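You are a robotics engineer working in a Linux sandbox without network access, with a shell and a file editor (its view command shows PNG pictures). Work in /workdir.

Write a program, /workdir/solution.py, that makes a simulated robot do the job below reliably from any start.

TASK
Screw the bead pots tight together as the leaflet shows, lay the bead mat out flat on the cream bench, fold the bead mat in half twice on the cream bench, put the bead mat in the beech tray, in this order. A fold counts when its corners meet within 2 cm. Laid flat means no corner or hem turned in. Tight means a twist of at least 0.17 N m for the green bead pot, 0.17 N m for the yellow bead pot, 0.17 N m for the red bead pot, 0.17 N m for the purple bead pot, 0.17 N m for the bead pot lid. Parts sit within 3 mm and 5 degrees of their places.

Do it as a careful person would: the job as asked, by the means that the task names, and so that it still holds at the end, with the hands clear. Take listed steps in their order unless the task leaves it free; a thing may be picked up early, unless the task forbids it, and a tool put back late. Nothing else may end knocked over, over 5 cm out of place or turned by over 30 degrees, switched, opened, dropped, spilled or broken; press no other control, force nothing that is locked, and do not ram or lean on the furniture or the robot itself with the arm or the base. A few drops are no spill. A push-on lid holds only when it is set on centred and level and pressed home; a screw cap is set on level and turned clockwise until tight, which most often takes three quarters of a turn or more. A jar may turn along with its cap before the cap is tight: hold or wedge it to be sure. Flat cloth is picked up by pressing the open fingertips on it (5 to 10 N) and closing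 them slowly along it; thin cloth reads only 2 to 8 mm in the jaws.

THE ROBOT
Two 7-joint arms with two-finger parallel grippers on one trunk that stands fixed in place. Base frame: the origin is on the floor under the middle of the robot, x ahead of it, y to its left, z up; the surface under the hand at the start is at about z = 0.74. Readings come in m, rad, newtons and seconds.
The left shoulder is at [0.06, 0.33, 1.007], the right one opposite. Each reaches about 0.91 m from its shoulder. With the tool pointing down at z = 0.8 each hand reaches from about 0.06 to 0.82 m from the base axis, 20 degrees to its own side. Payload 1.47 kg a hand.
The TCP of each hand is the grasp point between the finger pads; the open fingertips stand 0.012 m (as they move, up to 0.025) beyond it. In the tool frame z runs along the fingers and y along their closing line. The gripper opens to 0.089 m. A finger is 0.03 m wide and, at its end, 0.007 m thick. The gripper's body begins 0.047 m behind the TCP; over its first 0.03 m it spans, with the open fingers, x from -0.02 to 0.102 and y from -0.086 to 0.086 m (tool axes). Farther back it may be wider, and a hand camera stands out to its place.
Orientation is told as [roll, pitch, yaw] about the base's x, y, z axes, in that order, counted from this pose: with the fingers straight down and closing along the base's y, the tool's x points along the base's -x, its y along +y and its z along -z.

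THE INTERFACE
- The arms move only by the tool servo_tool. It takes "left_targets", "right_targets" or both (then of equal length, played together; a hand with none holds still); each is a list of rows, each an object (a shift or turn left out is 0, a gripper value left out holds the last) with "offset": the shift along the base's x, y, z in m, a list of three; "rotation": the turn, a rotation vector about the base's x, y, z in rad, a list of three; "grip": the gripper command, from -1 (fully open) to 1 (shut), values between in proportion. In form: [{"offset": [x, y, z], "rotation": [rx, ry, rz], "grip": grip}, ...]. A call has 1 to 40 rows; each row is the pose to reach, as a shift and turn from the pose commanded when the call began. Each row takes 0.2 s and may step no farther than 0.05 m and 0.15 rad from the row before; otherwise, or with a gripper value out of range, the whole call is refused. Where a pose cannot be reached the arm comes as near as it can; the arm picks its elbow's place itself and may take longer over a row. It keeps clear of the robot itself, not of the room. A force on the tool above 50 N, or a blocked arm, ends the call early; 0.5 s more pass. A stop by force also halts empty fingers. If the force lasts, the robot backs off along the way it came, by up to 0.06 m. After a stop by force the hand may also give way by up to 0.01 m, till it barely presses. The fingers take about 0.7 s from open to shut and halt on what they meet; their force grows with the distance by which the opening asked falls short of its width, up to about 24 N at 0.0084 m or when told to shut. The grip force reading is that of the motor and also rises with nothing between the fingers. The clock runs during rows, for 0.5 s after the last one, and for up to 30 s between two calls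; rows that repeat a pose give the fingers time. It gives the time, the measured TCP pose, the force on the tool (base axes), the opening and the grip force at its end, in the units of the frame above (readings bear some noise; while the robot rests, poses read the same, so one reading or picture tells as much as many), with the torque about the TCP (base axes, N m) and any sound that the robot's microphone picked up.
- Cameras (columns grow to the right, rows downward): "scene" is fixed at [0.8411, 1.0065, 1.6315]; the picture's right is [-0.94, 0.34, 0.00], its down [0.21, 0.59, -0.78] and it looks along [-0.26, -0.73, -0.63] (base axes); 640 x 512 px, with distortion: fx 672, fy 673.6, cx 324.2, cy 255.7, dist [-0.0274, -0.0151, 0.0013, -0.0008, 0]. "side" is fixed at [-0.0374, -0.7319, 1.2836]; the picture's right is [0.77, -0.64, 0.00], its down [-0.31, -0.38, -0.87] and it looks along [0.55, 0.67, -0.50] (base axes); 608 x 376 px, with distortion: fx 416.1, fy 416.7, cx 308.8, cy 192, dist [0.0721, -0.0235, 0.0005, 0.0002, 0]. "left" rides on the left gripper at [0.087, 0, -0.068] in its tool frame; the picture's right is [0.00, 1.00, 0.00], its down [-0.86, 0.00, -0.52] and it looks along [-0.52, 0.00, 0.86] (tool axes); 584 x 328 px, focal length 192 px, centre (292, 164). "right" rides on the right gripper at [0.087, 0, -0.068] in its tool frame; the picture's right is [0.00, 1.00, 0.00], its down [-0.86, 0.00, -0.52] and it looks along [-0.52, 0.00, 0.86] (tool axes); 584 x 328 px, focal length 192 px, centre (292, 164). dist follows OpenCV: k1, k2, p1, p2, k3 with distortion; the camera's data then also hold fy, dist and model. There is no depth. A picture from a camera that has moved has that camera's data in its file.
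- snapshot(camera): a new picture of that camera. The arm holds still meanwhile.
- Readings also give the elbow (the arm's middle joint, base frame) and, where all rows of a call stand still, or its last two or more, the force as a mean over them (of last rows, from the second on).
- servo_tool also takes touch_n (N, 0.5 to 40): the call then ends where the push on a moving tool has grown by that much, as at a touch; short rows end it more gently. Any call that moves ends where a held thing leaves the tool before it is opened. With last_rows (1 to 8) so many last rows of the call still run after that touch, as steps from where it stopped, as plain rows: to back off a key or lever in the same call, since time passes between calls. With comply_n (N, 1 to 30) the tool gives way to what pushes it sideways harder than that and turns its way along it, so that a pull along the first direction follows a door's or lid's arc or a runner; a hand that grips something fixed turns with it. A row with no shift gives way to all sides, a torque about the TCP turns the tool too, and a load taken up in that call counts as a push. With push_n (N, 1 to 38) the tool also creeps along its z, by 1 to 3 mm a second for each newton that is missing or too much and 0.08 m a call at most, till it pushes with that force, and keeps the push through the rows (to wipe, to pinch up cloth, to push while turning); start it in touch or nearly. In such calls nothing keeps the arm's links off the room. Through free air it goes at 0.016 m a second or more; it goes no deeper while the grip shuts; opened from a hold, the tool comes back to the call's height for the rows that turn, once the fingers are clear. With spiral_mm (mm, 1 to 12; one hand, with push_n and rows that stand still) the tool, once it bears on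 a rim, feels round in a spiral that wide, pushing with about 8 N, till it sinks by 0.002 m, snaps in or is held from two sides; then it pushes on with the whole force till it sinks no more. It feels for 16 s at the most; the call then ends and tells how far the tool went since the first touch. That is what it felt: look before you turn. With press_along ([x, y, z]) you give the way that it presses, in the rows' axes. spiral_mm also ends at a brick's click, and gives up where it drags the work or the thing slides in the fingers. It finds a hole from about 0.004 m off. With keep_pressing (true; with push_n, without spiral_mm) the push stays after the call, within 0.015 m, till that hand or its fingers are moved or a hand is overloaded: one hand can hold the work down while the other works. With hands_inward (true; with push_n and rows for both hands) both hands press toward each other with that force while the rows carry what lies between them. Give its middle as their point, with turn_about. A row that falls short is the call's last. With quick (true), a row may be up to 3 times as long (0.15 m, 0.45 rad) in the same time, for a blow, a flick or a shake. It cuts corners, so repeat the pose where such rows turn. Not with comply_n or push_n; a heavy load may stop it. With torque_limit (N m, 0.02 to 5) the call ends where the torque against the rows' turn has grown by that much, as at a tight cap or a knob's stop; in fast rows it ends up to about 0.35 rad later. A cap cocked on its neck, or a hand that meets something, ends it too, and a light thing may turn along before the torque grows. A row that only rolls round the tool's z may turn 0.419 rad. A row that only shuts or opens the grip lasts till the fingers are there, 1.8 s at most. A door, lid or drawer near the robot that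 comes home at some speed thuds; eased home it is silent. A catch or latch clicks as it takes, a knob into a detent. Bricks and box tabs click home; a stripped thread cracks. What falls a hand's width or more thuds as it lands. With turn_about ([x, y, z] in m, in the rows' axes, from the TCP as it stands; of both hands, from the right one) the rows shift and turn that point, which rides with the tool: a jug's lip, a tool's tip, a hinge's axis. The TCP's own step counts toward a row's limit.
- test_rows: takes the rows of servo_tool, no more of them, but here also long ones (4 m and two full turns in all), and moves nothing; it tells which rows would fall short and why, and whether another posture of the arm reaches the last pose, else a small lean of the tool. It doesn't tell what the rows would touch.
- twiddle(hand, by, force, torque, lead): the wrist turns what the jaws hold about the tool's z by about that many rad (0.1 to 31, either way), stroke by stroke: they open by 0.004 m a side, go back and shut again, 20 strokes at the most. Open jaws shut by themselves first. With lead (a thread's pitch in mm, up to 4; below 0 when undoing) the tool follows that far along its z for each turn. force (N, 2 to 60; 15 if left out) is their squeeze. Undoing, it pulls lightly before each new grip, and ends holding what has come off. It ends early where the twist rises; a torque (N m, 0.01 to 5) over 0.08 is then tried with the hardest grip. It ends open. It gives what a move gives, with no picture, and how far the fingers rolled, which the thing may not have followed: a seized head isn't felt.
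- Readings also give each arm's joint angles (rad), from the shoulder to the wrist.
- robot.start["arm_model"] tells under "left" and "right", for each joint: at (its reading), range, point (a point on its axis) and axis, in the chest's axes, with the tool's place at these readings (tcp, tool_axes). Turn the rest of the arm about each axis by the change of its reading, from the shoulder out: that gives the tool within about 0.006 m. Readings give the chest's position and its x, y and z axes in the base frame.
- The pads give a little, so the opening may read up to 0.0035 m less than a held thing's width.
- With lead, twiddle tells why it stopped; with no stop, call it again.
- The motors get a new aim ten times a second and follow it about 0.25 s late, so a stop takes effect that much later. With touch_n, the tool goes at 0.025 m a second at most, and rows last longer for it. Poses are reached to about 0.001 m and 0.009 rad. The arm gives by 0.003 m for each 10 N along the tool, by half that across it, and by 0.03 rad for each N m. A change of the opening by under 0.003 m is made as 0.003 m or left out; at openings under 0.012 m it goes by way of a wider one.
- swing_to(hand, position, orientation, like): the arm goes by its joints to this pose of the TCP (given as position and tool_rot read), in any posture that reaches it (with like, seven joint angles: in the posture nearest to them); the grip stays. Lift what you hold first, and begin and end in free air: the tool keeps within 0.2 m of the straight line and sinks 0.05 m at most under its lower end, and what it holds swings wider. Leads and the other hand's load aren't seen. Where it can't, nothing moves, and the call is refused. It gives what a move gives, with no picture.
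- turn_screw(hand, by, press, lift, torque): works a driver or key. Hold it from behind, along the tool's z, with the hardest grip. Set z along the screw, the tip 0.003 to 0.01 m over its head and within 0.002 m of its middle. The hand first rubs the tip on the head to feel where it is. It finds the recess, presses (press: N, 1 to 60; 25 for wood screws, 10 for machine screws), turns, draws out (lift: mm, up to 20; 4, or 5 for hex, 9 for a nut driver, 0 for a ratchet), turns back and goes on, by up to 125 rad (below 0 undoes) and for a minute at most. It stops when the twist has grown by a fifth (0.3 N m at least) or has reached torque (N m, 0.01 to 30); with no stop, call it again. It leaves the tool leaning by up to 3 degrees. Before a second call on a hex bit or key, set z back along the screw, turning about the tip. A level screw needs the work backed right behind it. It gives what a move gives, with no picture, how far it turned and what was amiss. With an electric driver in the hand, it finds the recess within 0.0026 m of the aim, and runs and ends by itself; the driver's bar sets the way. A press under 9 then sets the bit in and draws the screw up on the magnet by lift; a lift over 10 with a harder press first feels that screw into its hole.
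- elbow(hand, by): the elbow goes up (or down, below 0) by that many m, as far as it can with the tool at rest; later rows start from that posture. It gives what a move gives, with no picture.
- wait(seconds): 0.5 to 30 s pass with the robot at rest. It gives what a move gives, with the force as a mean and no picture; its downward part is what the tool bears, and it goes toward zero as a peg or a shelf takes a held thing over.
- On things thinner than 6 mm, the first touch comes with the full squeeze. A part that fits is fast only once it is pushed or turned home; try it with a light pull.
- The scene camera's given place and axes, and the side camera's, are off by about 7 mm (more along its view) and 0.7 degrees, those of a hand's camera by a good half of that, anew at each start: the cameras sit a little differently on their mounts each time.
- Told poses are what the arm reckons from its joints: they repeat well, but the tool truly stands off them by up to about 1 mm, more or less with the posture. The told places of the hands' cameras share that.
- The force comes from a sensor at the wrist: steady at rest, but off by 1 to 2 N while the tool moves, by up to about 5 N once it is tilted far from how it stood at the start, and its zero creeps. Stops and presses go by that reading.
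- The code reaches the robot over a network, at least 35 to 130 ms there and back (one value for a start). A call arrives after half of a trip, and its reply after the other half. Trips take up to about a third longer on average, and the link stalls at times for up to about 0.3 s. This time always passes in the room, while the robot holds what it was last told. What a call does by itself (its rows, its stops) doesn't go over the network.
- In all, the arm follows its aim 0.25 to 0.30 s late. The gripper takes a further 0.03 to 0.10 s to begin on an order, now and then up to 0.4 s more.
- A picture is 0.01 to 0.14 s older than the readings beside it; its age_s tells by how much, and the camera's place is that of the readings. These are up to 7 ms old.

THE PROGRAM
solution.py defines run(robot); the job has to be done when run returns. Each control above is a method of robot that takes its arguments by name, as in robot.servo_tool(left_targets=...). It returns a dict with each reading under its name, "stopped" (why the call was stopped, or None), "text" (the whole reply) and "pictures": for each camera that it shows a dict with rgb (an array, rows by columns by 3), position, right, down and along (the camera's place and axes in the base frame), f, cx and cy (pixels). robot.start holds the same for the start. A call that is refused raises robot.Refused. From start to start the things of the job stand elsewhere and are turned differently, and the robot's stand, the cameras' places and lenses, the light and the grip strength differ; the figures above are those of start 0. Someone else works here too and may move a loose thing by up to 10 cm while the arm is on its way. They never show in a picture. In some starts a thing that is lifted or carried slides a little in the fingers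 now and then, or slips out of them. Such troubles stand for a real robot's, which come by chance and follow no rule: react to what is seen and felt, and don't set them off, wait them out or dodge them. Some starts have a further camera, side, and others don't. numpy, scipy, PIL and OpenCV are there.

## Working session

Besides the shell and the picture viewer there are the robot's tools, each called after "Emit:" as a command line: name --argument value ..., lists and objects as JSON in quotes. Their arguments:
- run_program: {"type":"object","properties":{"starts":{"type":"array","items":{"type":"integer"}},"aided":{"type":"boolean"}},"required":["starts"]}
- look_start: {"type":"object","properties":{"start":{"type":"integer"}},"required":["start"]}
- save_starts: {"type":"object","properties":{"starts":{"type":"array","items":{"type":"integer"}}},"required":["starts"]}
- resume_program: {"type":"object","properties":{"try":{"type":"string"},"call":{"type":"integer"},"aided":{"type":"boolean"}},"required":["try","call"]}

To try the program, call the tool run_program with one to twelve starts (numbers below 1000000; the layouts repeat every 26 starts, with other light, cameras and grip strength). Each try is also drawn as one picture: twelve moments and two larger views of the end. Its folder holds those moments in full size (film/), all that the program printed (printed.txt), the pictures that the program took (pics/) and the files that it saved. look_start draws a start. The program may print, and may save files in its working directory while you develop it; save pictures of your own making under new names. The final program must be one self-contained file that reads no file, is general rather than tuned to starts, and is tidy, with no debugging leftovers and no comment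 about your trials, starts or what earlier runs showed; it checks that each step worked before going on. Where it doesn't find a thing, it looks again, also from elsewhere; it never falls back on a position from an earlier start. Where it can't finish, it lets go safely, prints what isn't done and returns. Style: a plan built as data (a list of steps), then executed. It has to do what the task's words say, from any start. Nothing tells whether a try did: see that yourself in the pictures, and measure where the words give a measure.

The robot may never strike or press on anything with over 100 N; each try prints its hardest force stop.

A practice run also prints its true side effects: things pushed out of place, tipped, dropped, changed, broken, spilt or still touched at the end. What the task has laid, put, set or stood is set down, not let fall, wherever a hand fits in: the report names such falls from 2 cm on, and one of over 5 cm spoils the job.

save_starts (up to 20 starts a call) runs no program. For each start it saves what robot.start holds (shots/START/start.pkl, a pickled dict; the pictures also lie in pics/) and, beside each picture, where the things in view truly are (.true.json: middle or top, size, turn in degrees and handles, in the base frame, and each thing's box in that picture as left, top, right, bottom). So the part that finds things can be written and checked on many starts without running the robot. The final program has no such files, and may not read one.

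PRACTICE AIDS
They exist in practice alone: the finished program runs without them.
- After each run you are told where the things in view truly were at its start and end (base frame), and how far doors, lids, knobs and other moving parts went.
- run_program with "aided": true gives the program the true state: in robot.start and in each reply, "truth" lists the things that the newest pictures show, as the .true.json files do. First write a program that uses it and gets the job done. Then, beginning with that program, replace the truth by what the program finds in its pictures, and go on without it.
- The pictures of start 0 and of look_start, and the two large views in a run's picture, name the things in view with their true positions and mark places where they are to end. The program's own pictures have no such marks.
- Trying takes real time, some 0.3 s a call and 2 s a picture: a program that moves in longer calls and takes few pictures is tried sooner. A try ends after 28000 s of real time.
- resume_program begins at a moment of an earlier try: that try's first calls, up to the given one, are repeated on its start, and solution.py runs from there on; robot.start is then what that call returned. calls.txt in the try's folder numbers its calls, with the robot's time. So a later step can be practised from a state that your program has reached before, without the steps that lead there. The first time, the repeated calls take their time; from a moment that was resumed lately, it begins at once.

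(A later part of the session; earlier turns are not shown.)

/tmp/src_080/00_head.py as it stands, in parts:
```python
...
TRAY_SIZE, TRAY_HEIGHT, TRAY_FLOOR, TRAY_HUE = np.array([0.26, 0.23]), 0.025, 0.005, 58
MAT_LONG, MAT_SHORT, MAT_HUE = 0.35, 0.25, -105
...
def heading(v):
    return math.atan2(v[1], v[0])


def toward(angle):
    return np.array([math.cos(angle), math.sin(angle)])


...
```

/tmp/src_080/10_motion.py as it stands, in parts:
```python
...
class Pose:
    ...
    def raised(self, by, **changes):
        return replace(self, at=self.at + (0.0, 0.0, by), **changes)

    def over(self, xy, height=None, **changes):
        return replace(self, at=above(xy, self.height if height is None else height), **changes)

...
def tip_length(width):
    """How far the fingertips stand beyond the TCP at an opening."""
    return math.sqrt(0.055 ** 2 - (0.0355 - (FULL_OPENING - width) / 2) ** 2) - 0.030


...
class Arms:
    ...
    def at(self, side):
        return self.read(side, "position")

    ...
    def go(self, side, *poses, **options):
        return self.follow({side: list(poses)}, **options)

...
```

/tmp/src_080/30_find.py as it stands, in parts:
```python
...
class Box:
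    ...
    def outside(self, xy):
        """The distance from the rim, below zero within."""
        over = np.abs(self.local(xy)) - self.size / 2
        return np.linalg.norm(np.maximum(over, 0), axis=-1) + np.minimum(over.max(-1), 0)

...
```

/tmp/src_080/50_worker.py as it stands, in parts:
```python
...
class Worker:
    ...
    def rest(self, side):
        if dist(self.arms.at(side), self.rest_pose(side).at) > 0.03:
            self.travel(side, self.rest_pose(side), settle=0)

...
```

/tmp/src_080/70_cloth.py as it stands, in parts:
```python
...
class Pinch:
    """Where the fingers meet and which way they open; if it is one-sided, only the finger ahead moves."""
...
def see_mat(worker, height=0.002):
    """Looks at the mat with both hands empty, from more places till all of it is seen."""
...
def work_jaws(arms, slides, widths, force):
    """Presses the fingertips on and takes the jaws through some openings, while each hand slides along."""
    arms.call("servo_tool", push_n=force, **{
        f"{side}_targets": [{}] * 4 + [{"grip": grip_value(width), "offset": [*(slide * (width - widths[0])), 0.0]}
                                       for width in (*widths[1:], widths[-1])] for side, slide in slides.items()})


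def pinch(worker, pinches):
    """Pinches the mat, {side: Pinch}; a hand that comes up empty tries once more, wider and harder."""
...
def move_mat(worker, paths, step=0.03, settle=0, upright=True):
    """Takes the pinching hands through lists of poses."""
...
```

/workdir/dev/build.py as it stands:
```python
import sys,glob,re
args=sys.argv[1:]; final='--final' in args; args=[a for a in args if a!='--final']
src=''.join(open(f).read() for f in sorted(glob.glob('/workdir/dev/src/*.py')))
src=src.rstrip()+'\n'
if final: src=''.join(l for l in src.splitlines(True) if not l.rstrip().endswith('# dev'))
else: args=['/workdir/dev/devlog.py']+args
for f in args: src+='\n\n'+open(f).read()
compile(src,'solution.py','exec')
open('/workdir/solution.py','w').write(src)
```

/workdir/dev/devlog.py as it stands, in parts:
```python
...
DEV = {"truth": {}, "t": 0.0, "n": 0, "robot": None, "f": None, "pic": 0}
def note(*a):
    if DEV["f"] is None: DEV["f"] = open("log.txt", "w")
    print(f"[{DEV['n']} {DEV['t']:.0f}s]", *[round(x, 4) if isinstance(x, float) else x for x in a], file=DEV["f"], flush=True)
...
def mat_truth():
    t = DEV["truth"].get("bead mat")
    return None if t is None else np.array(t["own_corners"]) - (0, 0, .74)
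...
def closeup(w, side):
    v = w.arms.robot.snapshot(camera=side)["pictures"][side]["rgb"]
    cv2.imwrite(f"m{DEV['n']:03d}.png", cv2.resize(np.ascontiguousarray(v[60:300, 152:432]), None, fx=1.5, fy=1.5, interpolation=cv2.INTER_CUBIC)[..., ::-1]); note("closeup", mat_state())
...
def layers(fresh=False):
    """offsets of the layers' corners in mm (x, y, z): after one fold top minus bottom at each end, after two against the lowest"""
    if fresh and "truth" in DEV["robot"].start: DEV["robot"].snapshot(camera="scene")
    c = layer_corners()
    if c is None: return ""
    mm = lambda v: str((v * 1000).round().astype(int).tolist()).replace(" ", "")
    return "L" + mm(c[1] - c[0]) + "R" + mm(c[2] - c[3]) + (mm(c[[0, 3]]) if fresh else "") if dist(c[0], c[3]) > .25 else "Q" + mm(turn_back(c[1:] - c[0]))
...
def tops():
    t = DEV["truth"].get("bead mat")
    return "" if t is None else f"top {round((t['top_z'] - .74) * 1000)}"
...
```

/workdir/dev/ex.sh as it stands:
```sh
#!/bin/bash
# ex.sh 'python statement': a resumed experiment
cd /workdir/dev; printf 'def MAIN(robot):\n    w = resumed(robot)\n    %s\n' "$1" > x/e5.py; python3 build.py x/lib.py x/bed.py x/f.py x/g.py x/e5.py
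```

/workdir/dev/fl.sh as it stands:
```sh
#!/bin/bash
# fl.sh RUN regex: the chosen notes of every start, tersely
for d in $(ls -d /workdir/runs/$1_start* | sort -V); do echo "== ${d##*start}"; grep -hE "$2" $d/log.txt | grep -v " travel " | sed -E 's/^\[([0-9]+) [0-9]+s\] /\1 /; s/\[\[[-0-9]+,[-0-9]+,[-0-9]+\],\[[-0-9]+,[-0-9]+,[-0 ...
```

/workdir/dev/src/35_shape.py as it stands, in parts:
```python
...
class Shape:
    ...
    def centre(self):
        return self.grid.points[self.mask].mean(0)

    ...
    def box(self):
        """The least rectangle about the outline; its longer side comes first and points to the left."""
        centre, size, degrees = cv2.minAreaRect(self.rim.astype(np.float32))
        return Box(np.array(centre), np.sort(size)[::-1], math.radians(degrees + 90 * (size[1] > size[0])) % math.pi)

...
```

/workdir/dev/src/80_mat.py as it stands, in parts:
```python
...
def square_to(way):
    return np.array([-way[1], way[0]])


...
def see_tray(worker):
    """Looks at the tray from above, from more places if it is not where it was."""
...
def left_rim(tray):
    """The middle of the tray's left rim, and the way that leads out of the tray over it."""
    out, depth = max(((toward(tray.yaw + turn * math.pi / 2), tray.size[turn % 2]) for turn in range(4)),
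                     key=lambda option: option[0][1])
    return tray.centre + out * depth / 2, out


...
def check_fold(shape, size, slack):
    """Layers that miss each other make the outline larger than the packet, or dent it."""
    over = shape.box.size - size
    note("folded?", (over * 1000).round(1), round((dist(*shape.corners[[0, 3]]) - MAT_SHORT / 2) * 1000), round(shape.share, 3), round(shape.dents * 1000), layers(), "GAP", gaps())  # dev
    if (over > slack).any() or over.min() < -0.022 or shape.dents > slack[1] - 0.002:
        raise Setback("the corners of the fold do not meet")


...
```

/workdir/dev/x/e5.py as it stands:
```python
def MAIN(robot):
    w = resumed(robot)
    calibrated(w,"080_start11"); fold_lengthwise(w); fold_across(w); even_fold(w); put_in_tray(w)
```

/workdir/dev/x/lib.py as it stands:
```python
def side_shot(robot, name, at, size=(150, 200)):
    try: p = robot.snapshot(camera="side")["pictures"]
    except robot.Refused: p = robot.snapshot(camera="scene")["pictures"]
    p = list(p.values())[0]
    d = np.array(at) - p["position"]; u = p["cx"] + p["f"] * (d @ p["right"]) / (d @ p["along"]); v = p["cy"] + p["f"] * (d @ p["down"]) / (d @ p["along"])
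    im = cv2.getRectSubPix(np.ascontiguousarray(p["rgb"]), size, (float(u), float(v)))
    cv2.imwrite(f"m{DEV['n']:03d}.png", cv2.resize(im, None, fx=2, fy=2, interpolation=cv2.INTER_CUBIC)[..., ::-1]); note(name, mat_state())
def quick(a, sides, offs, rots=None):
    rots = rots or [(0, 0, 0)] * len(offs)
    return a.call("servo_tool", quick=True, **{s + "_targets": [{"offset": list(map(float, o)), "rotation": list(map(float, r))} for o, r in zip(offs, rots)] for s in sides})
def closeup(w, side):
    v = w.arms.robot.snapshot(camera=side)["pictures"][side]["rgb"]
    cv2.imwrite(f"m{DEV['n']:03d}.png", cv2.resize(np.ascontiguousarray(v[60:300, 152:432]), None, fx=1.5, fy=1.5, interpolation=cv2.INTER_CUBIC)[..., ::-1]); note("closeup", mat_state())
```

```bash
cd /workdir/dev; grep -n "def layers" -A22 devlog.py | cut -c1-200; grep -n "def tops" -A10 devlog.py | cut -c1-200; for r in 081 082 083; do ./fl.sh $r 'folded\?|scooped|SETBACK|turned|off |ironed|overshoot|end depth|laid \[|evened|drawn' 230; done
```

```text
97:def layers(fresh=False):
98-    """offsets of the layers' corners in mm (x, y, z): after one fold top minus bottom at each end, after two against the lowest"""
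99-    if fresh and "truth" in DEV["robot"].start: DEV["robot"].snapshot(camera="scene")
100-    c = layer_corners()
101-    if c is None: return ""
102-    mm = lambda v: str((v * 1000).round().astype(int).tolist()).replace(" ", "")
103-    return "L" + mm(c[1] - c[0]) + "R" + mm(c[2] - c[3]) + (mm(c[[0, 3]]) if fresh else "") if dist(c[0], c[3]) > .25 else "Q" + mm(turn_back(c[1:] - c[0]))
104-def keep_views(w, tag, views, floor):
105-    c = layer_corners()
106-    pickle.dump(dict(views=[(v.rgb.astype(np.uint8), v.origin, v.frame, v.camera.focal, v.camera.centre, v.camera.lens, v.camera.mount.copy(), v.camera.bench_chroma) for v in views],
107-                     corners=c, floor=floor, tray=(w.scene.tray.centre, w.scene.tray.yaw)), open(f"v{DEV['n']:03d}_{tag}.pkl", "wb"))
108-def true_flanks(w):
109-    if "truth" not in DEV["robot"].start: return ""
110-    DEV["robot"].snapshot(camera="scene"); c = layer_corners()[:, :2]; across = unit(c[1] + c[2] - c[0] - c[3])
111-    return [round(1000 * float((2 * w.arms.at(s)[:2] - c[i] - c[j]) @ across)) for s, i, j in (("left", 0, 1), ("right", 3, 2))]
112-def tops():
113-    t = DEV["truth"].get("bead mat")
114-    return "" if t is None else f"top {round((t['top_z'] - .74) * 1000)}"
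115-def turn_back(v):
116-    a = DEV.get("turn", 0.0); R = np.array([[math.cos(a), math.sin(a), 0], [-math.sin(a), math.cos(a), 0], [0, 0, 1]])
117-    return v @ R.T
118-def on_rim(w):
119-    """overhang and height of the right end's bottom and top corner"""
112:def tops():
113-    t = DEV["truth"].get("bead mat")
114-    return "" if t is None else f"top {round((t['top_z'] - .74) * 1000)}"
115-def turn_back(v):
116-    a = DEV.get("turn", 0.0); R = np.array([[math.cos(a), math.sin(a), 0], [-math.sin(a), math.cos(a), 0], [0, 0, 1]])
117-    return v @ R.T
118-def on_rim(w):
119-    """overhang and height of the right end's bottom and top corner"""
120-    c = layer_corners()
121-    if c is None or dist(c[0], c[3]) < .25: return ""
122-    rim, out = left_rim(w.scene.tray)
== 11
28 drawn L[-3,3,2]R[-7,3,14] rim b30/14 t26/28
34 folded? [ 3.8 12.4] -3 0.514 6 L[-3,3,2]R[-7,3,15] GAP 17
37 end depth 0.0112 rim b25/17 t21/32
46 scooped right 0.0023 0.0028 [-1. 0.7 3.5] L[-3,3,2]R[-7,9,1] rim b23/34 t13/35
51 drawn in 0.0154 0.1703 L[-2,3,1]R[-9,12,-3] left [[407,-107,2],[405,-104,3]]
56 drawn in -0.0037 0.1857 L[-2,3,1]R[-9,12,-2] left [[408,-126,2],[406,-123,3]]
59 turned 0.8 0.0197 Q[[-1,3,1],[3,-21,18],[13,-19,39]]
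62 off Q[[-1,4,1],[5,19,0],[12,27,15]] top 35
70 ironed Q[[-1,3,1],[1,20,0],[15,47,7]]
76 overshoot [41. 21.] top 32
76 folded? [11.3 9.6] -14 0.256 13 Q[[-1,3,1],[1,20,0],[15,47,7]] GAP 50
87 end depth -0.0149 
87 SETBACK the bead mat does not jut over the tray's rim
== 11
23 drawn L[-1,3,1]R[-6,3,14] rim b29/14 t25/28
29 folded? [ 0.1 13.5] -7 0.504 9 L[-1,3,1]R[-6,3,16] GAP 17
32 end depth 0.0128 rim b24/16 t20/32
41 scooped right 0.0029 0.0028 [-0.5 0.5 3.6] L[-1,3,1]R[-7,8,2] rim b22/33 t13/35
46 drawn in 0.0198 0.1667 L[0,3,1]R[-8,9,1] left [[405,-111,2],[405,-108,3]]
51 drawn in -0.0062 0.1865 L[0,3,1]R[-8,10,1] left [[405,-137,2],[405,-134,3]]
54 turned 0.8 0.0233 Q[[0,3,1],[4,-23,16],[13,-27,34]]
58 off Q[[0,4,1],[2,9,1],[12,12,19]] top 33
66 ironed Q[[0,4,1],[2,9,1],[11,13,17]]
70 overshoot [15. 9.] top 33
70 folded? [ 5. 17.] -7 0.263 8 Q[[0,4,1],[2,9,1],[11,13,17]] GAP 24
81 end depth -0.0146 
== 11
23 drawn L[-5,1,1]R[-6,2,14] rim b31/14 t28/28
29 folded? [ 2.8 12.7] -1 0.515 6 L[-4,1,2]R[-6,0,16] GAP 17
32 end depth 0.014 rim b25/14 t24/30
41 scooped right 0.0033 0.0028 [-1.1 1. 4.5] L[-4,1,2]R[-6,8,2] rim b23/32 t14/34
43 turned 0.75 Q[[-4,2,2],[3,-4,13],[7,-14,33]]
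46 off Q[[-4,1,2],[0,-2,3],[4,-5,20]] top 21
54 ironed Q[[-4,2,2],[0,-1,3],[4,-3,19]]
63 overshoot [-2. -2.] top 20
63 folded? [5.3 7.6] 1 0.266 5 Q[[-4,2,2],[0,-1,3],[4,-3,19]] GAP 20
72 scooped right 0.0027 0 [-0.6 -1.2 -0.3] Q[[-5,2,2],[0,-1,3],[4,-3,19]] 
```

```bash
cd /workdir/dev; ls /tmp | grep src_; sed -n '/^def put_in_tray/,$p' /tmp/src_080/80_mat.py | head -40; ls x/; cat x/f.py | head -60
```

```text
src_044
src_051
src_061
src_062
src_067
src_073
src_075
src_077
src_078
src_080
def put_in_tray(worker):
    """Takes the packet by its fold, evens it out and draws it over the tray's rim, so that its layers trail together."""
    tray, depth = see_tray(worker), 0.013
    packet = see_mat(worker)
    along, (_, out) = toward(packet.box.yaw), left_rim(tray)
    worker.rest("left")
    stroke(worker, {"right": (packet.nose + 0.06 * along, 0.02 * along)})
    rolled = outline_of_mat(worker, look_down(worker, {"right": packet.nose + 0.03 * along}, 0.16))
    note("rolled", (rolled.nose - packet.nose) @ along, layers(True), tops())  # dev
    tip = packet.nose + ((rolled.nose - packet.nose) @ along + depth) * along
    tilt = scoop(worker, "right", along, 0.9, 0.0, [(*(tip - width * math.cos(0.9) * along), rise, width) for width, rise in zip(
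        np.linspace(0.042, 0.0, 8), (0, 0, 0, 0, 0, 0, 0.001, 0.003))])
    move_mat(worker, {"right": [slanting("right", tip - 0.02 * along, 0.016, along, tilt)]}, step=0.007, settle=4, upright=False)
    note("evened", layers(True), tops())  # dev
    end = tray.centre - (MAT_LONG / 4 - depth + 0.002) * out + square_to(out) * np.clip(tray.centre[0] - 0.52, 0, 0.03)
    stations = ((tip - 0.04 * along, 0.075, along, tilt), (end + 0.19 * out, 0.075, out, SCOOP_TILT),
                (end + 0.09 * out, 0.075, out, SCOOP_TILT), (end + 0.02 * out, 0.045, out, 0.9), (end, 0.024, out, 0.8))
    DEV["turn"] = heading(out) - packet.box.yaw  # dev
    move_mat(worker, {"right": [slanted("right", *station) for station in stations]},
             step=0.018, settle=1, upright=False)
    note("laid", worker.arms.read("right", "ft_force"), layers(True))  # dev
    draw_off(worker, "right", 0.02)
    worker.scene.mat_at = tray.centre
    shape = see_mat(worker, TRAY_FLOOR + 0.004)
    note("in tray", tray.outside(shape.rim).max())  # dev
    check_fold(shape, (MAT_LONG / 2, MAT_SHORT / 2), (0.015, 0.015))
    if tray.outside(shape.rim).max() > 0:
        raise Setback("the bead mat hangs over the tray's rim")

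a1.py
a2.py
a3.py
a4.py
b0.py
b1.py
b2.py
b3.py
b4.py
bed.py
c4.py
c5.py
e1.py
e2.py
e3.py
e4.py
e5.py
f.py
full.py
full2.py
full3.py
g.py
lib.py
mix.py
import json, glob
def pinched(w):
    """resumed with both hands on the mat's middle line"""
    w.pinches = {s: Pinch(w.arms.at(s)[:2], ALONG_X) for s in SIDES}
    m = (w.arms.at("left") + w.arms.at("right"))[:2] / 2
    name_layers(m + (.12, .17), m + (-.12, .17), m + (-.12, -.17), m + (.12, -.17))
def calibrated(w, run):
    """the cameras as the survey of an earlier try found them"""
    files = sorted(f for f in glob.glob(f"/workdir/runs/{run}/pics/*.png") if "left" in f or "right" in f)[:8]
    pics = [("left" if "left" in f else "right", dict(json.load(open(f[:-3] + "json")), rgb=cv2.imread(f)[..., ::-1])) for f in files]
    class R: start = {"pictures": dict(pics[:2])}
    v = Worker(R); views = [View(p, v.cameras[s]) for s, p in pics]
    bench = find_bench(views); v.scene = Scene(bench, find_leaflet(views, bench), find_tray(views, bench)); keep = note
    globals()["note"] = lambda *a: None; find_parts(v, views); globals()["note"] = keep
    w.cameras = v.cameras
```

```bash
cd /workdir/dev; ./fl.sh 080 'scooped|SETBACK|turned|off |ironed|pinched.*right|in tray|folded\?|nose|pleat' 130 | grep -v "^[0-9]* pinched {'left" | awk '/^==/{print;next} /turned/{p=7} p>0{print;p--}' | head -70
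```

```text
== 1
== 2
299 turned 0.45 L[-250,-4,-11]R[-260,0,0]
302 off L[-250,-4,-11]R[-260,0,0] top 12
310 ironed L[-250,-4,-11]R[-260,0,0]
315 folded? [3.5 4.4] 0.257 3 L[-250,-4,-11]R[-260,0,0] GAP 260
341 scooped right 0.0009 0 [ 0.2 -0.1 0.6] L[-250,-4,-11]R[-260,0,0] rim b-57/1 t-93/1
343 SETBACK the edge of the bead mat could not be taken
370 scooped right 0.0008 0 [0. 0.3 0.4] L[-250,-4,-11]R[-260,0,0] rim b-57/1 t-93/1
== 3
233 turned 0.8 Q[[7,13,4],[19,-8,7],[16,-5,39]]
236 off Q[[7,13,3],[8,-1,7],[7,12,16]] top 21
244 ironed Q[[8,13,1],[7,7,3],[5,26,3]]
248 folded? [9. 9.4] 0.27 4 Q[[8,13,1],[7,7,3],[5,26,3]] GAP 27
274 scooped right 0.0017 0.0019 [-0.5 -1. 0.5] Q[[8,14,1],[7,8,3],[4,24,3]] 
283 in tray -0.0227
283 folded? [8.8 4.2] 0.263 4 Q[[7,12,2],[4,0,6],[4,8,6]] GAP 13
== 4
287 turned 0.75 Q[[-4,-4,11],[8,-3,14],[11,-16,34]]
290 off Q[[-6,-4,9],[5,-1,7],[5,-4,13]] top 17
298 ironed Q[[-6,-4,9],[5,0,7],[6,-1,12]]
303 folded? [2.4 9.4] 0.262 10 Q[[-6,-4,9],[5,0,7],[6,-1,12]] GAP 13
329 scooped right 0.0012 0 [-0.4 -0.1 0.4] Q[[-6,-3,8],[5,0,6],[5,-1,12]] 
331 SETBACK the edge of the bead mat could not be taken
357 scooped right 0.0013 0 [-0.3 -0.3 0.4] Q[[-6,-4,8],[5,0,6],[6,-1,12]] 
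== 7
45 turned 0.0023 [ 0.7 -2.3 9.3] [-0.27 0.2 0.04] B[516,-104,16]/0 26:308 top[0,0]/0
81 turned 0.002 [ 0.1 -1.5 10.2] [-0.1 0.24 0.03] B[525,-104,15]/0 27:27 27:172 top[0,0]/0
122 turned 0.0019 [ 0.3 -1.3 8.1] [0.03 0.1 0.02] B[530,-107,16]/0 26:28 26:262 27:60 top[0,0]/0
158 turned 0.0019 [0.8 0.8 8.4] [-0.1 0.09 0.03] B[535,-107,16]/1 26:28 26:262 26:147 28:156 top[-1,-1]/1
196 turned 0.0022 [ 0.8 -0.8 8.1] [-0.02 0.02 0.03] B[536,-109,16]/0 26:28 26:263 26:148 27:254 18:22 top[0,0]/0
306 pinched {'right': (0.0092,0.0337)}
403 folded? [14.2 13.5] 0.533 11 L[6,6,0]R[-8,6,9] GAP 13
414 scooped right 0.0025 0.0028 [0.4 1.4 2.1] L[6,6,0]R[-8,5,-1] rim b26/36 t21/35
416 turned 0.8 Q[[6,5,0],[13,0,7],[11,-9,23]]
419 off Q[[5,6,1],[9,3,3],[13,4,7]] top 28
429 ironed Q[[5,6,1],[8,3,2],[13,4,6]]
435 folded? [2.5 8.7] 0.262 7 Q[[5,6,1],[8,3,2],[13,4,6]] GAP 15
462 scooped right 0.0018 0 [ 0.4 -0.1 -0.2] Q[[5,5,1],[9,3,2],[13,4,6]] 
464 SETBACK the edge of the bead mat could not be taken
491 scooped right 0.0028 0 [ 0.4 -0.3 -0.2] Q[[5,5,1],[8,3,2],[12,3,6]] 
== 9
52 turned 0.0019 [-1.4 -1.4 10.1] [0.04 0.19 0.02] B[426,-174,15]/0 27:285 top[0,0]/0
88 turned 0.0017 [-1.4 -1.9 8.5] [0.07 0.05 0.04] B[431,-173,15]/0 27:11 27:21 top[0,0]/0
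128 turned 0.0017 [ 0.4 -2.1 8.6] [0. 0.12 0.04] B[432,-178,16]/0 26:11 26:110 27:342 top[0,1]/1
164 turned 0.0024 [-0.5 -1.2 10.2] [-0.1 0.24 0.06] B[438,-177,16]/0 26:11 26:111 26:82 27:312 top[0,0]/0
200 turned 0.0018 [ 2. -1.3 7.5] [0. 0.06 0.06] B[440,-180,16]/0 26:11 26:110 26:83 27:45 18:257 top[-1,0]/0
307 pinched {'right': (0.0048,0.0337)}
== 10
85 turned 0.002 [ 1.1 -0.9 7.8] [-0.25 0.04 0.02] B[517,-45,16]/0 27:95 top[0,0]/0
120 turned 0.0022 [-2.1 -0.2 8.4] [0.04 0.07 0.04] B[522,-45,15]/0 27:177 27:235 top[0,0]/0
156 turned 0.002 [ 1.3 -1.2 7.8] [0.07 0. 0. ] B[524,-52,16]/0 26:178 26:319 27:30 top[-1,0]/1
== 11
72 pinched {'right': (0.0036,0.0331)}
162 folded? [ 2. 11.] 0.506 9 L[2,6,-1]R[-6,9,12] GAP 16
174 scooped right 0.0024 0.0028 [-0.8 0.6 2.3] L[2,6,-1]R[-7,10,0] rim b22/33 t11/33
176 turned 0.7 Q[[2,5,0],[15,6,7],[21,-15,36]]
179 off Q[[2,6,0],[10,8,0],[18,5,19]] top 23
187 ironed Q[[2,6,0],[11,8,0],[18,7,17]]
192 folded? [ 3. 13.] 0.274 5 Q[[2,6,0],[11,8,0],[18,7,17]] GAP 26
219 scooped right 0.0023 0 [-0.4 -1. -0.2] Q[[2,6,0],[10,9,0],[17,8,17]] 
221 SETBACK the edge of the bead mat could not be taken
249 scooped right 0.0019 0 [-0.7 -0.7 -0.3] Q[[2,6,0],[10,8,0],[17,7,17]] 
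423 turned 0.8 Q[[0,-4,12],[8,-4,16],[8,-22,33]]
426 off Q[[-2,-1,9],[3,1,7],[6,-5,16]] top 17
434 ironed Q[[-4,-1,8],[3,1,7],[5,-5,14]]
439 folded? [4.8 7. ] 0.267 6 Q[[-4,-1,8],[3,1,7],[5,-5,14]] GAP 16
== 14
90 pinched {'right': (0.0025,0.0336)}
393 SETBACK the bead mat was not taken by its middle
```

```bash
cd /workdir/dev; for v in 073 077 078; do echo "#### $v"; sed -n '/^def put_in_tray/,$p' /tmp/src_$v/80_mat.py | head -14; done; ls -d /workdir/runs/07[6-9]* | tr '\n' ' '
```

```text
#### 073
def put_in_tray(worker):
    """Takes the packet by its fold and draws it over the tray's rim, so that its layers trail together."""
    tray = see_tray(worker)
    packet = see_mat(worker).box
    along, (_, out) = toward(packet.yaw), left_rim(tray)
    side = "right" if spare_reach("right", above(packet.centre, 0.03)) > REACH_MARGIN else "left"
    tip = take_edge(worker, side, packet.place((-packet.size[0] / 2, 0.0)), along, 0.06)
    end = tray.centre - (MAT_LONG / 4 - 0.026) * out + square_to(out) * np.clip(tray.centre[0] - 0.52, 0, 0.03)
    stations = ((tip - 0.04 * along, 0.065, along, 0.5), (end + 0.17 * out, 0.065, out, SLANT),
                (end + 0.07 * out, 0.065, out, SLANT), (end + 0.02 * out, 0.04, out, SLANT), (end, 0.02, out, SLANT))
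    note("taken", layers(True))  # dev
    move_mat(worker, {side: [slanted(side, *station) for station in stations]}, step=0.018, settle=1, upright=False)
    note("laid", worker.arms.read(side, "ft_force"), layers(True))  # dev
    draw_off(worker, side, 0.02)
#### 077
def put_in_tray(worker):
    """Takes the packet by its fold and draws it over the tray's rim, so that its layers trail together."""
    tray, tilt, depth = see_tray(worker), 0.85, 0.018
    packet = see_mat(worker).box
    along, (_, out) = toward(packet.yaw), left_rim(tray)
    nose = packet.place((-packet.size[0] / 2, 0.0))
    tip = nose + depth * along
    worker.rest("right")
    with pinned(worker, nose + 0.085 * along, along):
        taken = scoop(worker, "right", along, tilt, ((nose - 0.012 * along, 0.0065), (tip, 0.0065)), (tip, 0.0125))
    if not taken:
        raise Setback("the folded bead mat could not be taken")
    end = tray.centre - (MAT_LONG / 4 - depth + 0.002) * out + square_to(out) * np.clip(tray.centre[0] - 0.52, 0, 0.03)
    stations = ((tip - 0.04 * along, 0.075, along, tilt), (end + 0.19 * out, 0.075, out, SCOOP_TILT),
#### 078
def put_in_tray(worker):
    """Takes the packet by its fold, evens it out and draws it over the tray's rim, so that its layers trail together."""
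    tray, depth = see_tray(worker), 0.013
    packet = see_mat(worker).box
    along, (_, out) = toward(packet.yaw), left_rim(tray)
    tip = packet.place((depth - packet.size[0] / 2, 0.0))
    worker.rest("left")
    tilt = scoop(worker, "right", along, 0.9, 0.0, [(*(tip - width * math.cos(0.9) * along), rise, width) for width, rise in zip(
        np.linspace(0.042, 0.0, 8), (0, 0, 0, 0, 0, 0, 0.001, 0.003))])
    move_mat(worker, {"right": [slanting("right", tip - 0.02 * along, 0.016, along, tilt)]}, step=0.007, settle=4, upright=False)
    note("evened", layers(True), tops())  # dev
    end = tray.centre - (MAT_LONG / 4 - depth + 0.002) * out + square_to(out) * np.clip(tray.centre[0] - 0.52, 0, 0.03)
    stations = ((tip - 0.04 * along, 0.075, along, tilt), (end + 0.19 * out, 0.075, out, SCOOP_TILT),
                (end + 0.09 * out, 0.075, out, SCOOP_TILT), (end + 0.02 * out, 0.045, out, 0.9), (end, 0.024, out, 0.8))
/workdir/runs/076_start4 /workdir/runs/077_start11 /workdir/runs/077_start12 /workdir/runs/077_start13 /workdir/runs/077_start17 /workdir/runs/077_start18 /workdir/runs/077_start19 /workdir/runs/077_start2 /workdir/runs/077_start22 /workdir/runs/077_start23 /workdir/runs/077_start3 /workdir/runs/077_start6 /workdir/runs/077_start8 /workdir/runs/078_start0 /workdir/runs/078_start10 /workdir/runs/078_start13 /workdir/runs/078_start14 /workdir/runs/078_start19 /workdir/runs/078_start20 /workdir/runs/078_start21 /workdir/runs/078_start23 /workdir/runs/078_start25 /workdir/runs/078_start3 /workdir/runs/078_start5 /workdir/runs/078_start7 /workdir/runs/079_start4 
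```

```bash
cd /workdir/dev; sed -n '/^def take_edge/,/^def /p' /tmp/src_073/80_mat.py /tmp/src_073/70_cloth.py | head -30; grep -n "SLANT *=" /tmp/src_073/*.py;  for r in 073 074 075; do ./fl.sh $r 'taken |laid \[|in tray|folded\?|edge' 130 | awk '/^==/{h=$0} /taken Q/{print h; print prev; p=4} p>0{print;p--} {if($0~/folded/)prev=$0}' | head -40; done; cat src/10_motion.py | sed -n 1,110p
```

```text
def take_edge(worker, side, edge, inward, dip):
    """One finger pins all layers down while the other, coming along the bench, turns their edge up against it."""
    worker.rest(other_side(side))
    tip = edge + EDGE_DEPTH * inward
    pinch(worker, {side: Pinch(tip, -inward, EDGE_DEPTH + 0.012, one_sided=True)}, dip)
    closeup(worker, side)  # dev
    return tip


def slanting(side, tip, height, way, tilt):
/tmp/src_073/80_mat.py:235:EDGE_DEPTH, FROM_HEM, SLANT = 0.044, 0.044, 0.8
== 6
513 folded? [3. 5.] 0.262 3 Q[[-5,2,1],[-2,1,3],[-1,-10,22]] GAP 25
541 taken Q[[-6,2,1],[-2,1,3],[-2,-10,22]]
543 laid [ 1.5 0.2 -0.4] Q[[-3,2,3],[8,-4,5],[-12,-30,21]]
550 in tray -0.0102
550 folded? [11.3 6.5] 0.265 9 Q[[-2,2,3],[9,-4,5],[-11,-30,21]] GAP 38
== 8
536 folded? [8.1 5.9] 0.257 14 Q[[4,1,7],[11,-11,18],[1,2,17]] GAP 24
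564 taken Q[[3,0,6],[8,-8,15],[1,5,13]]
566 laid [2.3 0.1 1.6] Q[[4,0,6],[9,-7,6],[-10,-33,2]]
573 in tray -0.0142
573 folded? [17.1 11.4] 0.27 13 Q[[4,0,6],[9,-7,6],[-9,-33,2]] GAP 36
== 11
546 folded? [20.9 5.1] 0.268 12 Q[[-5,-5,0],[3,19,14],[-3,-5,9]] GAP 29
574 taken Q[[-6,-3,1],[5,21,13],[-4,-3,10]]
576 laid [-0.4 -0.5 0.2] Q[[-3,-4,2],[22,8,19],[4,-17,9]]
583 in tray -0.0154
583 folded? [18.3 4.9] 0.259 17 Q[[-3,-4,2],[22,8,18],[3,-17,9]] GAP 33
== 14
724 folded? [5. 5.] 0.265 6 Q[[-4,4,6],[-3,1,7],[-2,-18,23]] GAP 29
752 taken Q[[-4,3,6],[-4,1,7],[-8,-19,16]]
754 laid [-0.2 0.3 0.8] Q[[-1,3,7],[-2,-1,6],[-31,-40,0]]
762 in tray 0.0107
762 folded? [19.1 27.3] 0.282 27 Q[[-2,3,7],[-3,0,6],[-31,-40,0]] GAP 52
== 16
373 folded? [1. 9.] 0.258 7 Q[[-2,2,2],[-6,6,15],[0,4,16]] GAP 17
401 taken Q[[-2,1,2],[-8,4,15],[-2,1,15]]
404 laid [ 0.3 -0.2 0.2] Q[[-1,1,2],[-4,-1,14],[-28,-32,13]]
411 in tray -0.0146
411 folded? [13.5 22.3] 0.273 23 Q[[0,1,2],[-4,-1,14],[-27,-32,13]] GAP 44
== 17
458 folded? [1.3 5.8] 0.255 5 Q[[5,4,0],[7,11,15],[14,1,19]] GAP 24
486 taken Q[[6,3,0],[8,10,15],[8,-2,17]]
489 laid [0.2 0.2 0. ] Q[[5,2,1],[10,7,10],[-12,-25,14]]
495 in tray -0.0111
495 folded? [15.7 11.1] 0.264 17 Q[[6,3,1],[10,7,10],[-11,-25,14]] GAP 38
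== 4
48 folded? [ 1.5 23.7] 0.276 11 Q[[32,12,1],[-5,0,0],[-5,1,9]] GAP 39
63 taken Q[[32,13,1],[-5,-2,0],[-5,0,9]]
69 laid [-0.3 0.1 0.5] Q[[19,8,0],[-12,-5,-1],[-16,-14,3]]
75 in tray -0.02
75 folded? [ 1.7 24.5] 0.263 14 Q[[19,8,0],[-12,-5,-1],[-16,-14,3]] GAP 41
== 0
406 folded? [11.8 5.6] 0.273 5 Q[[-3,0,4],[4,29,7],[8,30,9]] GAP 32
428 taken Q[[-2,0,2],[8,29,8],[10,25,8]]
433 laid [-0.2 0.3 0.8] Q[[-1,-6,5],[9,20,11],[8,14,11]]
439 in tray -0.0069
439 folded? [10.8 5. ] 0.245 12 Q[[-1,-6,5],[9,19,12],[8,13,13]] GAP 28
== 2
235 folded? [13.2 29.6] 0.282 25 Q[[0,6,2],[-8,13,16],[-36,-34,14]] GAP 55
257 taken Q[[1,6,2],[-6,12,17],[-42,-30,11]]
262 laid [0.4 0.1 0.2] Q[[5,6,1],[1,6,10],[-31,-34,12]]
268 in tray -0.0105
268 folded? [16.8 21.8] 0.262 27 Q[[6,7,2],[3,8,5],[-28,-35,16]] GAP 55
== 3
240 folded? [2. 5.7] 0.259 4 Q[[-1,-1,2],[-3,5,8],[1,-7,16]] GAP 17
262 taken Q[[-1,-1,2],[-4,0,14],[-2,-11,16]]
267 laid [ 0.1 0.2 -0.1] Q[[-9,-12,-3],[-12,-14,2],[-8,-23,10]]
279 in tray -0.0112
279 folded? [10.7 5.2] 0.241 11 Q[[-8,-13,-2],[-11,-15,3],[-7,-23,11]] GAP 27
== 4
433 folded? [16.2 15.4] 0.284 16 Q[[-2,2,1],[-8,30,1],[-8,28,3]] GAP 31
460 taken Q[[-1,2,1],[-8,30,2],[-9,27,5]]
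465 laid [-0.2 0.2 0.9] Q[[15,7,0],[19,51,0],[21,45,1]]
== 6
204 folded? [ 4. -0.7] 0.518 8 L[-2,-7,1]R[7,-3,0] GAP 8
== 6
249 folded? [ 8.2 11.3] 0.254 13 Q[[-1,-3,1],[12,24,3],[11,4,9]] GAP 30
271 taken Q[[-2,-4,2],[12,23,5],[8,2,9]]
276 laid [ 0.7 0.8 -0.2] Q[[-2,-10,2],[6,18,0],[-18,-3,6]]
282 in tray -0.005
282 folded? [17.9 3. ] 0.248 21 Q[[-2,-10,2],[6,18,0],[-18,-4,5]] GAP 33
== 7
412 folded? [17.4 7.2] 0.265 12 Q[[-6,-5,8],[12,22,5],[10,-8,17]] GAP 33
441 taken Q[[-6,-6,7],[14,19,4],[6,-12,17]]
== 9
== 12
343 folded? [0.4 0.5] 0.503 10 L[-15,7,0]R[-8,8,2] GAP 17
== 12
388 folded? [3.5 6.6] 0.257 7 Q[[-12,11,0],[-17,15,11],[-21,-1,20]] GAP 29
410 taken Q[[-9,12,0],[-14,16,11],[-20,3,19]]
415 laid [ 0. -1. 1.1] Q[[27,0,7],[12,10,10],[9,1,18]]
# ---------------------------------------------------------------- moving the arms

TOOL_DOWN = np.diag([-1.0, 1.0, -1.0])
REACH_MARGIN = 0.012
USUAL_POSTURE = {"left": [1.3, -0.45, -0.9, 2.2, -0.4, 1.2, -2.55], "right": [1.2, -0.25, -0.7, 2.2, -0.2, 1.2, -2.55]}


@dataclass(frozen=True)
class Pose:
    """A place of the TCP. Yaw is not wrapped; a positive pitch raises the hand's camera."""
    at: np.ndarray
    yaw: float
    pitch: float = 0.0
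    width: float = None
    roll: float = 0.0

    @property
    def angles(self):
        return np.array([self.roll, self.pitch, self.yaw])

    @property
    def axes(self):
        return Rotation.from_euler("xyz", self.angles).as_matrix() @ TOOL_DOWN

    @property
    def height(self):
        return float(self.at[2] - BENCH_Z)

    def raised(self, by, **changes):
        return replace(self, at=self.at + (0.0, 0.0, by), **changes)

    def over(self, xy, height=None, **changes):
        return replace(self, at=above(xy, self.height if height is None else height), **changes)

    def steps_to(self, goal, step, turn):
        roll, _, yaw = goal.angles - self.angles
        steepest = max(abs(math.sin(pose.pitch)) for pose in (self, goal))
        angle = math.sqrt(dist(self.angles, goal.angles) ** 2 + 2 * abs(roll * yaw) * steepest)
        return max(1, math.ceil(dist(self.at, goal.at) / step), math.ceil(angle / turn))

    def blend(self, goal, count):
        """Evenly spaced poses on the way to the goal, which is the last of them."""
        shares = np.arange(1, count + 1)[:, None] / count
        return [Pose(at, yaw, pitch, goal.width, roll) for at, (roll, pitch, yaw) in
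                zip(self.at + shares * (goal.at - self.at), self.angles + shares * (goal.angles - self.angles))]


def tip_length(width):
    """How far the fingertips stand beyond the TCP at an opening."""
    return math.sqrt(0.055 ** 2 - (0.0355 - (FULL_OPENING - width) / 2) ** 2) - 0.030


def grip_value(width):
    return float(np.clip(1 - 2 * width / FULL_OPENING, -1, 1))


def spare_reach(side, at, along=(0.0, 0.0, -1.0)):
    """How much the arm could still stretch with the TCP at a point (or points) and the fingers along a line."""
    along = np.asarray(along)
    out = at - 0.247 * along - SHOULDER[side]
    across = out - (out * along).sum(-1, keepdims=True) * along
    across /= np.maximum(np.linalg.norm(across, axis=-1, keepdims=True), 1e-6)
    return 0.645 - np.linalg.norm(out - 0.076 * across, axis=-1)


def reaches(side, *poses, margin=REACH_MARGIN):
    return all(spare_reach(side, pose.at, pose.axes[:, 2]) > margin for pose in poses)


def leaned(side, pose, margin=REACH_MARGIN):
    """An upright pose, with the fingers leaning away from the shoulder as far as the reach demands."""
    ahead = toward(bearing(side, pose.at) - pose.yaw)
    for lean in np.sin(np.arange(0.0, 1.1, 0.05)):
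        roll = math.asin(lean * ahead[1])
        leaning = replace(pose, roll=roll, pitch=-math.asin(lean * ahead[0] / math.cos(roll)))
        if reaches(side, leaning, margin=margin):
            break
    return leaning


def bearing(side, xy):
    return heading(np.asarray(xy)[:2] - SHOULDER[side][:2])


def yaw_range(side, xy):
    """The yaws that the wrist takes with ease over a place, lowest first."""
    ahead = bearing(side, xy)
    ends = ahead + OUTWARD[side] * np.array([0.0, 5.5])
    return float(ends.min()), float(ends.max())


def yaws_like(side, xy, yaw, period=math.tau):
    low, high = yaw_range(side, xy)
    first = low + (yaw - low) % period
    return [float(y) for y in np.arange(first, high + 1e-9, period)]


class Arms:
    """The robot's controls in terms of absolute poses."""

    def __init__(self, robot):
        self.robot = robot
        self.now = robot.start

    def call(self, control, **arguments):
        """Runs a control; returns why it ended early, if it did."""
        self.now = getattr(self.robot, control)(**arguments)
        return self.now["stopped"] or ("out of reach" if "out of reach" in self.now["text"] else None)

    def read(self, side, name):
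```

```bash
cd /workdir/dev; for v in 044 051 061 062 067; do echo "#### $v"; cat /tmp/src_$v/8*.py | sed -n '/^def put_in_tray/,$p' | grep -n "pinch\|Pinch\|take_\|\"\"\"" | head -4 | cut -c1-220; done; grep -n "Pinch" x/*.py | cut -c1-200 | head -20; tail -3 /workdir/runs/083_start11/calls.txt; grep -n "ironed\|overshoot\|STEP" /workdir/runs/083_start11/log.txt | cut -c1-100; sed -n '44,60p' /workdir/runs/083_start11/calls.txt | cut -c1-100
```

```text
#### 044
2:    """Draws the packet by its fold over the tray's rim, so that its layers trail together."""
10:    pinch(worker, {"right": Pinch(spine, -toward(packet.yaw), 0.04, one_sided=True)}, force=4, floor=0.004)
17:    worker.pinches.clear()
#### 051
2:    """Draws the packet by its fold over the tray's rim, so that its layers trail together."""
10:    pinch(worker, {"right": Pinch(spine, -toward(packet.yaw), 0.04, one_sided=True)}, force=4, floor=0.004)
17:    worker.pinches.clear()
#### 061
2:    """Takes the packet by its fold and draws it over the tray's rim, so that its layers trail together."""
#### 062
2:    """Takes the packet by its fold and draws it over the tray's rim, so that its layers trail together."""
#### 067
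2:    """Takes the packet by its fold and draws it over the tray's rim, so that its layers trail together."""
x/a3.py:2:    w = resumed(robot); a = w.arms; w.pinches["left"] = Pinch(0, 0)
x/a3.py:5:    g = Pinch(c[3] + .03 * along + .010 * inward, -along, .028, True)
x/e2.py:4:    G = {"left": Pinch(L - u * .02, acr), "right": Pinch(R + u * .02, acr)}
x/e2.py:16:    pinch(w, {"right": Pinch(m, ang, .06)}, {"right": y}, 9)
x/e3.py:7:    pinch(w, {"right": Pinch(m - n * .012, heading(n), .05)}, {"right": y}, 8)
x/f.py:4:    w.pinches = {s: Pinch(w.arms.at(s)[:2], ALONG_X) for s in SIDES}
x/g.py:44:    pinch(w, {s: Pinch(k - .02 * o + (MAT_SHORT / 2 - .012) * n, n, .04) for s, (k, o, n) in E.items()})
208 404.8 s servo_tool
209 404.9 s snapshot
210 405.0 s snapshot
38:[54 368s] ironed Q[[-4,2,2],[0,-1,3],[4,-3,19]]
50:[63 382s] overshoot [-2. -2.] top 20
44 90.3 s servo_tool
45 91.6 s servo_tool
46 93.1 s servo_tool
47 97.4 s servo_tool
48 98.8 s servo_tool
49 100.6 s servo_tool
50 102.8 s servo_tool
51 105.6 s servo_tool
52 105.6 s snapshot
53 108.8 s servo_tool
54 109.8 s servo_tool
55 109.9 s snapshot
56 114.5 s servo_tool
57 115.7 s servo_tool
58 118.5 s servo_tool
59 122.6 s servo_tool
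60 123.6 s servo_tool
```

```bash
cd /workdir/dev; cp -r src /tmp/src_083; cat > x/h.py <<'EOF'
def crease_carry(worker, width=0.05, depth=0.006):
    arms = worker.arms
    tray = see_tray(worker)
    packet = see_mat(worker)
    along, (_, out) = toward(packet.box.yaw), left_rim(tray)
    worker.rest("left")
    grip = packet.nose + depth * along
    note("before", layers(True), tops())
    pinch(worker, {"right": Pinch(grip, square_to(along), width)})
    note("taken", layers(True), tops()); closeup(worker, "right")
    pose = arms.pose("right")
    turn = heading(out) - packet.box.yaw
    end = tray.centre - (MAT_LONG / 4 - depth) * out + square_to(out) * np.clip(tray.centre[0] - 0.52, 0, 0.03)
    move_mat(worker, {"right": [pose.over(grip - 0.04 * along, 0.1)]}, step=0.018, settle=1)
    note("lifted", layers(True), tops())
    DEV["turn"] = turn
    move_mat(worker, {"right": [pose.over(xy, h, yaw=pose.yaw + turn) for xy, h in ((end + 0.17 * out, 0.1), (end + 0.09 * out, 0.1), (end + 0.02 * out, 0.065), (end, 0.04))]}, step=0.018, settle=1)
    note("laid ", layers(True), tops())
    arms.go("right", arms.pose("right").over(arms.at("right"), tip_length(0) + 0.009), step=0.01)
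    work_jaws(arms, {"right": np.zeros(2)}, np.linspace(0, width + 0.005, 7), 5)
    arms.go("right", arms.pose("right").raised(0.08), step=0.03); worker.pinches.clear()
    worker.scene.mat_at = tray.centre
    shape = see_mat(worker, TRAY_FLOOR + 0.004)
    note("in tray", tray.outside(shape.rim).max(), tops())
    check_fold(shape, (MAT_LONG / 2, MAT_SHORT / 2), (0.015, 0.015))
EOF
sed -i 's#x/g.py x/e5.py#x/g.py x/h.py x/e5.py#' ex.sh; grep -n "def name_layers" -A8 devlog.py | cut -c1-220; grep -n "def layer_corners" -A8 devlog.py | cut -c1-220;  grep -n "mat" /workdir/runs/083_start11/printed.txt | head -5 | cut -c1-400
```

```text
91:def name_layers(*places):
92-    c = mat_truth()
93-    if c is not None: DEV["order"] = [int(np.argmin(np.linalg.norm(c[:, :2] - p, axis=1))) for p in places]
94-def layer_corners():
95-    c = mat_truth()
96-    return None if c is None or "order" not in DEV else c[DEV["order"]]
97-def layers(fresh=False):
98-    """offsets of the layers' corners in mm (x, y, z): after one fold top minus bottom at each end, after two against the lowest"""
99-    if fresh and "truth" in DEV["robot"].start: DEV["robot"].snapshot(camera="scene")
94:def layer_corners():
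95-    c = mat_truth()
96-    return None if c is None or "order" not in DEV else c[DEV["order"]]
97-def layers(fresh=False):
98-    """offsets of the layers' corners in mm (x, y, z): after one fold top minus bottom at each end, after two against the lowest"""
99-    if fresh and "truth" in DEV["robot"].start: DEV["robot"].snapshot(camera="scene")
100-    c = layer_corners()
101-    if c is None: return ""
102-    mm = lambda v: str((v * 1000).round().astype(int).tolist()).replace(" ", "")
1:<run_path>.Miss: the edge of the bead mat could not be taken
```

```bash
cd /workdir/dev; cat >> x/h.py <<'EOF'
def match_order(q):
    DEV["robot"].snapshot(camera="scene"); c = mat_truth()
    DEV["order"] = list(min(itertools.permutations(range(4)), key=lambda p: np.abs((c[list(p[1:])] - c[p[0]]) * 1000 - q).sum()))
EOF
grep -n "def bare_worker" -A14 x/lib.py | cut -c1-200; ./ex.sh 'calibrated(w,"080_start11"); match_order([[-4,2,2],[0,-1,3],[4,-3,19]]); crease_carry(w)'
```

```text
(no output)
```

Emit:
resume_program --try "083_start11" --call 197 --aided true

```text
start 11: the program ran to its end; ended at 428 s after 33 calls; force stops 0; side effects: none; picture: runs/084_start11/film.png
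truly, at the start (base frame, m): blue bead pot middle [0.634, -0.041, 0.756], turned 82.0 degrees; green bead pot middle [0.413, -0.046, 0.756], turned -60.0 degrees; yellow bead pot middle [0.555, 0.132, 0.756], turned -67.0 degrees; red bead pot middle [0.584, 0.042, 0.756], turned 88.0 degrees; purple bead pot middle [0.526, -0.113, 0.756], turned 71.0 degrees; bead pot lid middle [0.619, 0.237, 0.747], turned -8.0 degrees; bead mat middle [0.47, 0.307, 0.758], its own corners [[0.419, 0.42, 0.754], [0.502, 0.33, 0.75], [0.48, 0.265, 0.771], [0.494, 0.382, 0.741]], 26% lying open; cream bench top [0.587, -0.04, 0.74], turned -90.0 degrees; beech tray top [0.48, -0.381, 0.745], turned -86.0 degrees; beech tray middle [0.48, -0.381, 0.752], turned -86.0 degrees; bead pot leaflet middle [0.781, -0.04, 0.873], turned -90.0 degrees
truly, at the end (base frame, m): blue bead pot middle [0.533, -0.63, 0.756], turned 10.0 degrees; green bead pot middle [0.658, -0.626, 0.756], turned -45.0 degrees; yellow bead pot middle [0.694, 0.525, 0.756], turned -43.0 degrees; red bead pot middle [0.633, 0.526, 0.756], turned 93.0 degrees; purple bead pot middle [0.597, -0.626, 0.756], turned 70.0 degrees; bead pot lid middle [0.571, 0.527, 0.747], turned -51.0 degrees; bead mat middle [0.482, -0.378, 0.75], its own corners [[0.432, -0.282, 0.749], [0.437, -0.283, 0.751], [0.409, -0.328, 0.762], [0.433, -0.285, 0.747]], 27% lying open; cream bench top [0.587, -0.04, 0.74], turned -90.0 degrees; beech tray top [0.48, -0.382, 0.745], turned -86.0 degrees; beech tray middle [0.48, -0.382, 0.752], turned -86.0 degrees; bead pot leaflet middle [0.781, -0.04, 0.873], turned -90.0 degrees
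<run_path>.Setback: the corners of the fold do not meet
```

```bash
cd /workdir/dev; ./fl.sh 084 'before|pinched|taken|lifted|laid |in tray|folded\?' 170
```

```text
== 11
14 before Q[[-4,2,2],[0,-1,3],[4,-3,19]] top 20
19 pinched {'right': (0.002,0.0378)}
20 taken Q[[-4,2,2],[0,-1,3],[1,-7,15]] top 33
23 lifted Q[[-3,3,2],[1,-1,3],[-13,-29,11]] top 91
25 laid Q[[-1,3,2],[4,2,3],[-24,-42,15]] top 44
31 in tray -0.0141 top 34
31 folded? [ 3.5 20.2] -1 0.262 22 Q[[-1,3,2],[4,2,4],[-25,-43,15]] GAP 54
```

```bash
cd /workdir/dev; ls /workdir/runs/084_start11/ /workdir/runs/084_start11/pics | tr '\n' ' '; cat crop.py | head -30; grep -n "def closeup" -A8 devlog.py | cut -c1-200
```

```text
/workdir/runs/084_start11/: calls.txt film film.png log.txt m012.png m021.png m031.png o012.npz o031.npz pics printed.txt solution.py  /workdir/runs/084_start11/pics: 236_right.json 236_right.png 237_left.json 237_left.png 238_right.json 238_right.png 239_scene.json 239_scene.png 240_scene.json 240_scene.png 243_right.json 243_right.png 247_left.json 247_left.png 248_right.json 248_right.png 250_scene.json 250_scene.png 256_scene.json 256_scene.png 257_right.json 257_right.png 259_scene.json 259_scene.png 261_scene.json 261_scene.png 267_right.json 267_right.png 268_left.json 268_left.png 269_right.json 269_right.png import cv2, numpy as np, os, json, sys
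# crop.py RUN_startN x,y first kinds...: the last pictures, cropped about a place
d=f'/workdir/runs/{sys.argv[1]}/pics/'; at=[*map(float,sys.argv[2].split(',')),0.76]
L=[f for f in sorted(os.listdir(d)) if f.endswith('png') and int(f[:3])>=int(sys.argv[3]) and any(k in f for k in sys.argv[4:])][:12]
def crop(n):
    size=(200,140) if 'scene' in n else (300,210)
    p=json.load(open(d+n[:-3]+'json')); im=cv2.imread(d+n); q=np.array(at)-p['position']
    u=p['cx']+p['f']*(q@p['right'])/(q@p['along']); v=p['cy']+p['f']*(q@p['down'])/(q@p['along'])
    return cv2.putText(cv2.resize(cv2.getRectSubPix(im,size,(float(np.clip(u,size[0]/2,im.shape[1]-size[0]/2)),float(np.clip(v,size[1]/2,im.shape[0]-size[1]/2)))),(300,210),interpolation=cv2.INTER_CUBIC),n[:9],(3,14),0,.5,(0,0,255),1)
ims=[crop(n) for n in L]
while len(ims)%4: ims.append(ims[0]*0)
cv2.imwrite('/workdir/view/s.png', np.vstack([np.hstack(ims[i:i+4]) for i in range(0,len(ims),4)]))
88:def closeup(w, side):
89-    v = w.arms.robot.snapshot(camera=side)["pictures"][side]["rgb"]
90-    cv2.imwrite(f"m{DEV['n']:03d}.png", cv2.resize(np.ascontiguousarray(v[60:300, 152:432]), None, fx=1.5, fy=1.5, interpolation=cv2.INTER_CUBIC)[..., ::-1]); note("closeup", mat_state())
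91-def name_layers(*places):
92-    c = mat_truth()
93-    if c is not None: DEV["order"] = [int(np.argmin(np.linalg.norm(c[:, :2] - p, axis=1))) for p in places]
94-def layer_corners():
95-    c = mat_truth()
96-    return None if c is None or "order" not in DEV else c[DEV["order"]]
```

```bash
cd /workdir/dev; rm -f ../view/s.png; python3 - <<'EOF'
import cv2, numpy as np
d='/workdir/runs/084_start11/'
a=cv2.imread(d+'m021.png')
b=cv2.imread(d+'pics/248_right.png'); c=cv2.imread(d+'pics/269_right.png')
b=cv2.resize(b[20:260,152:432],(420,360),interpolation=cv2.INTER_CUBIC); c=cv2.resize(c[20:260,152:432],(420,360),interpolation=cv2.INTER_CUBIC)
cv2.imwrite('/workdir/view/s.png',np.hstack([b,a,c]))
EOF
```

```text
(no output)
```

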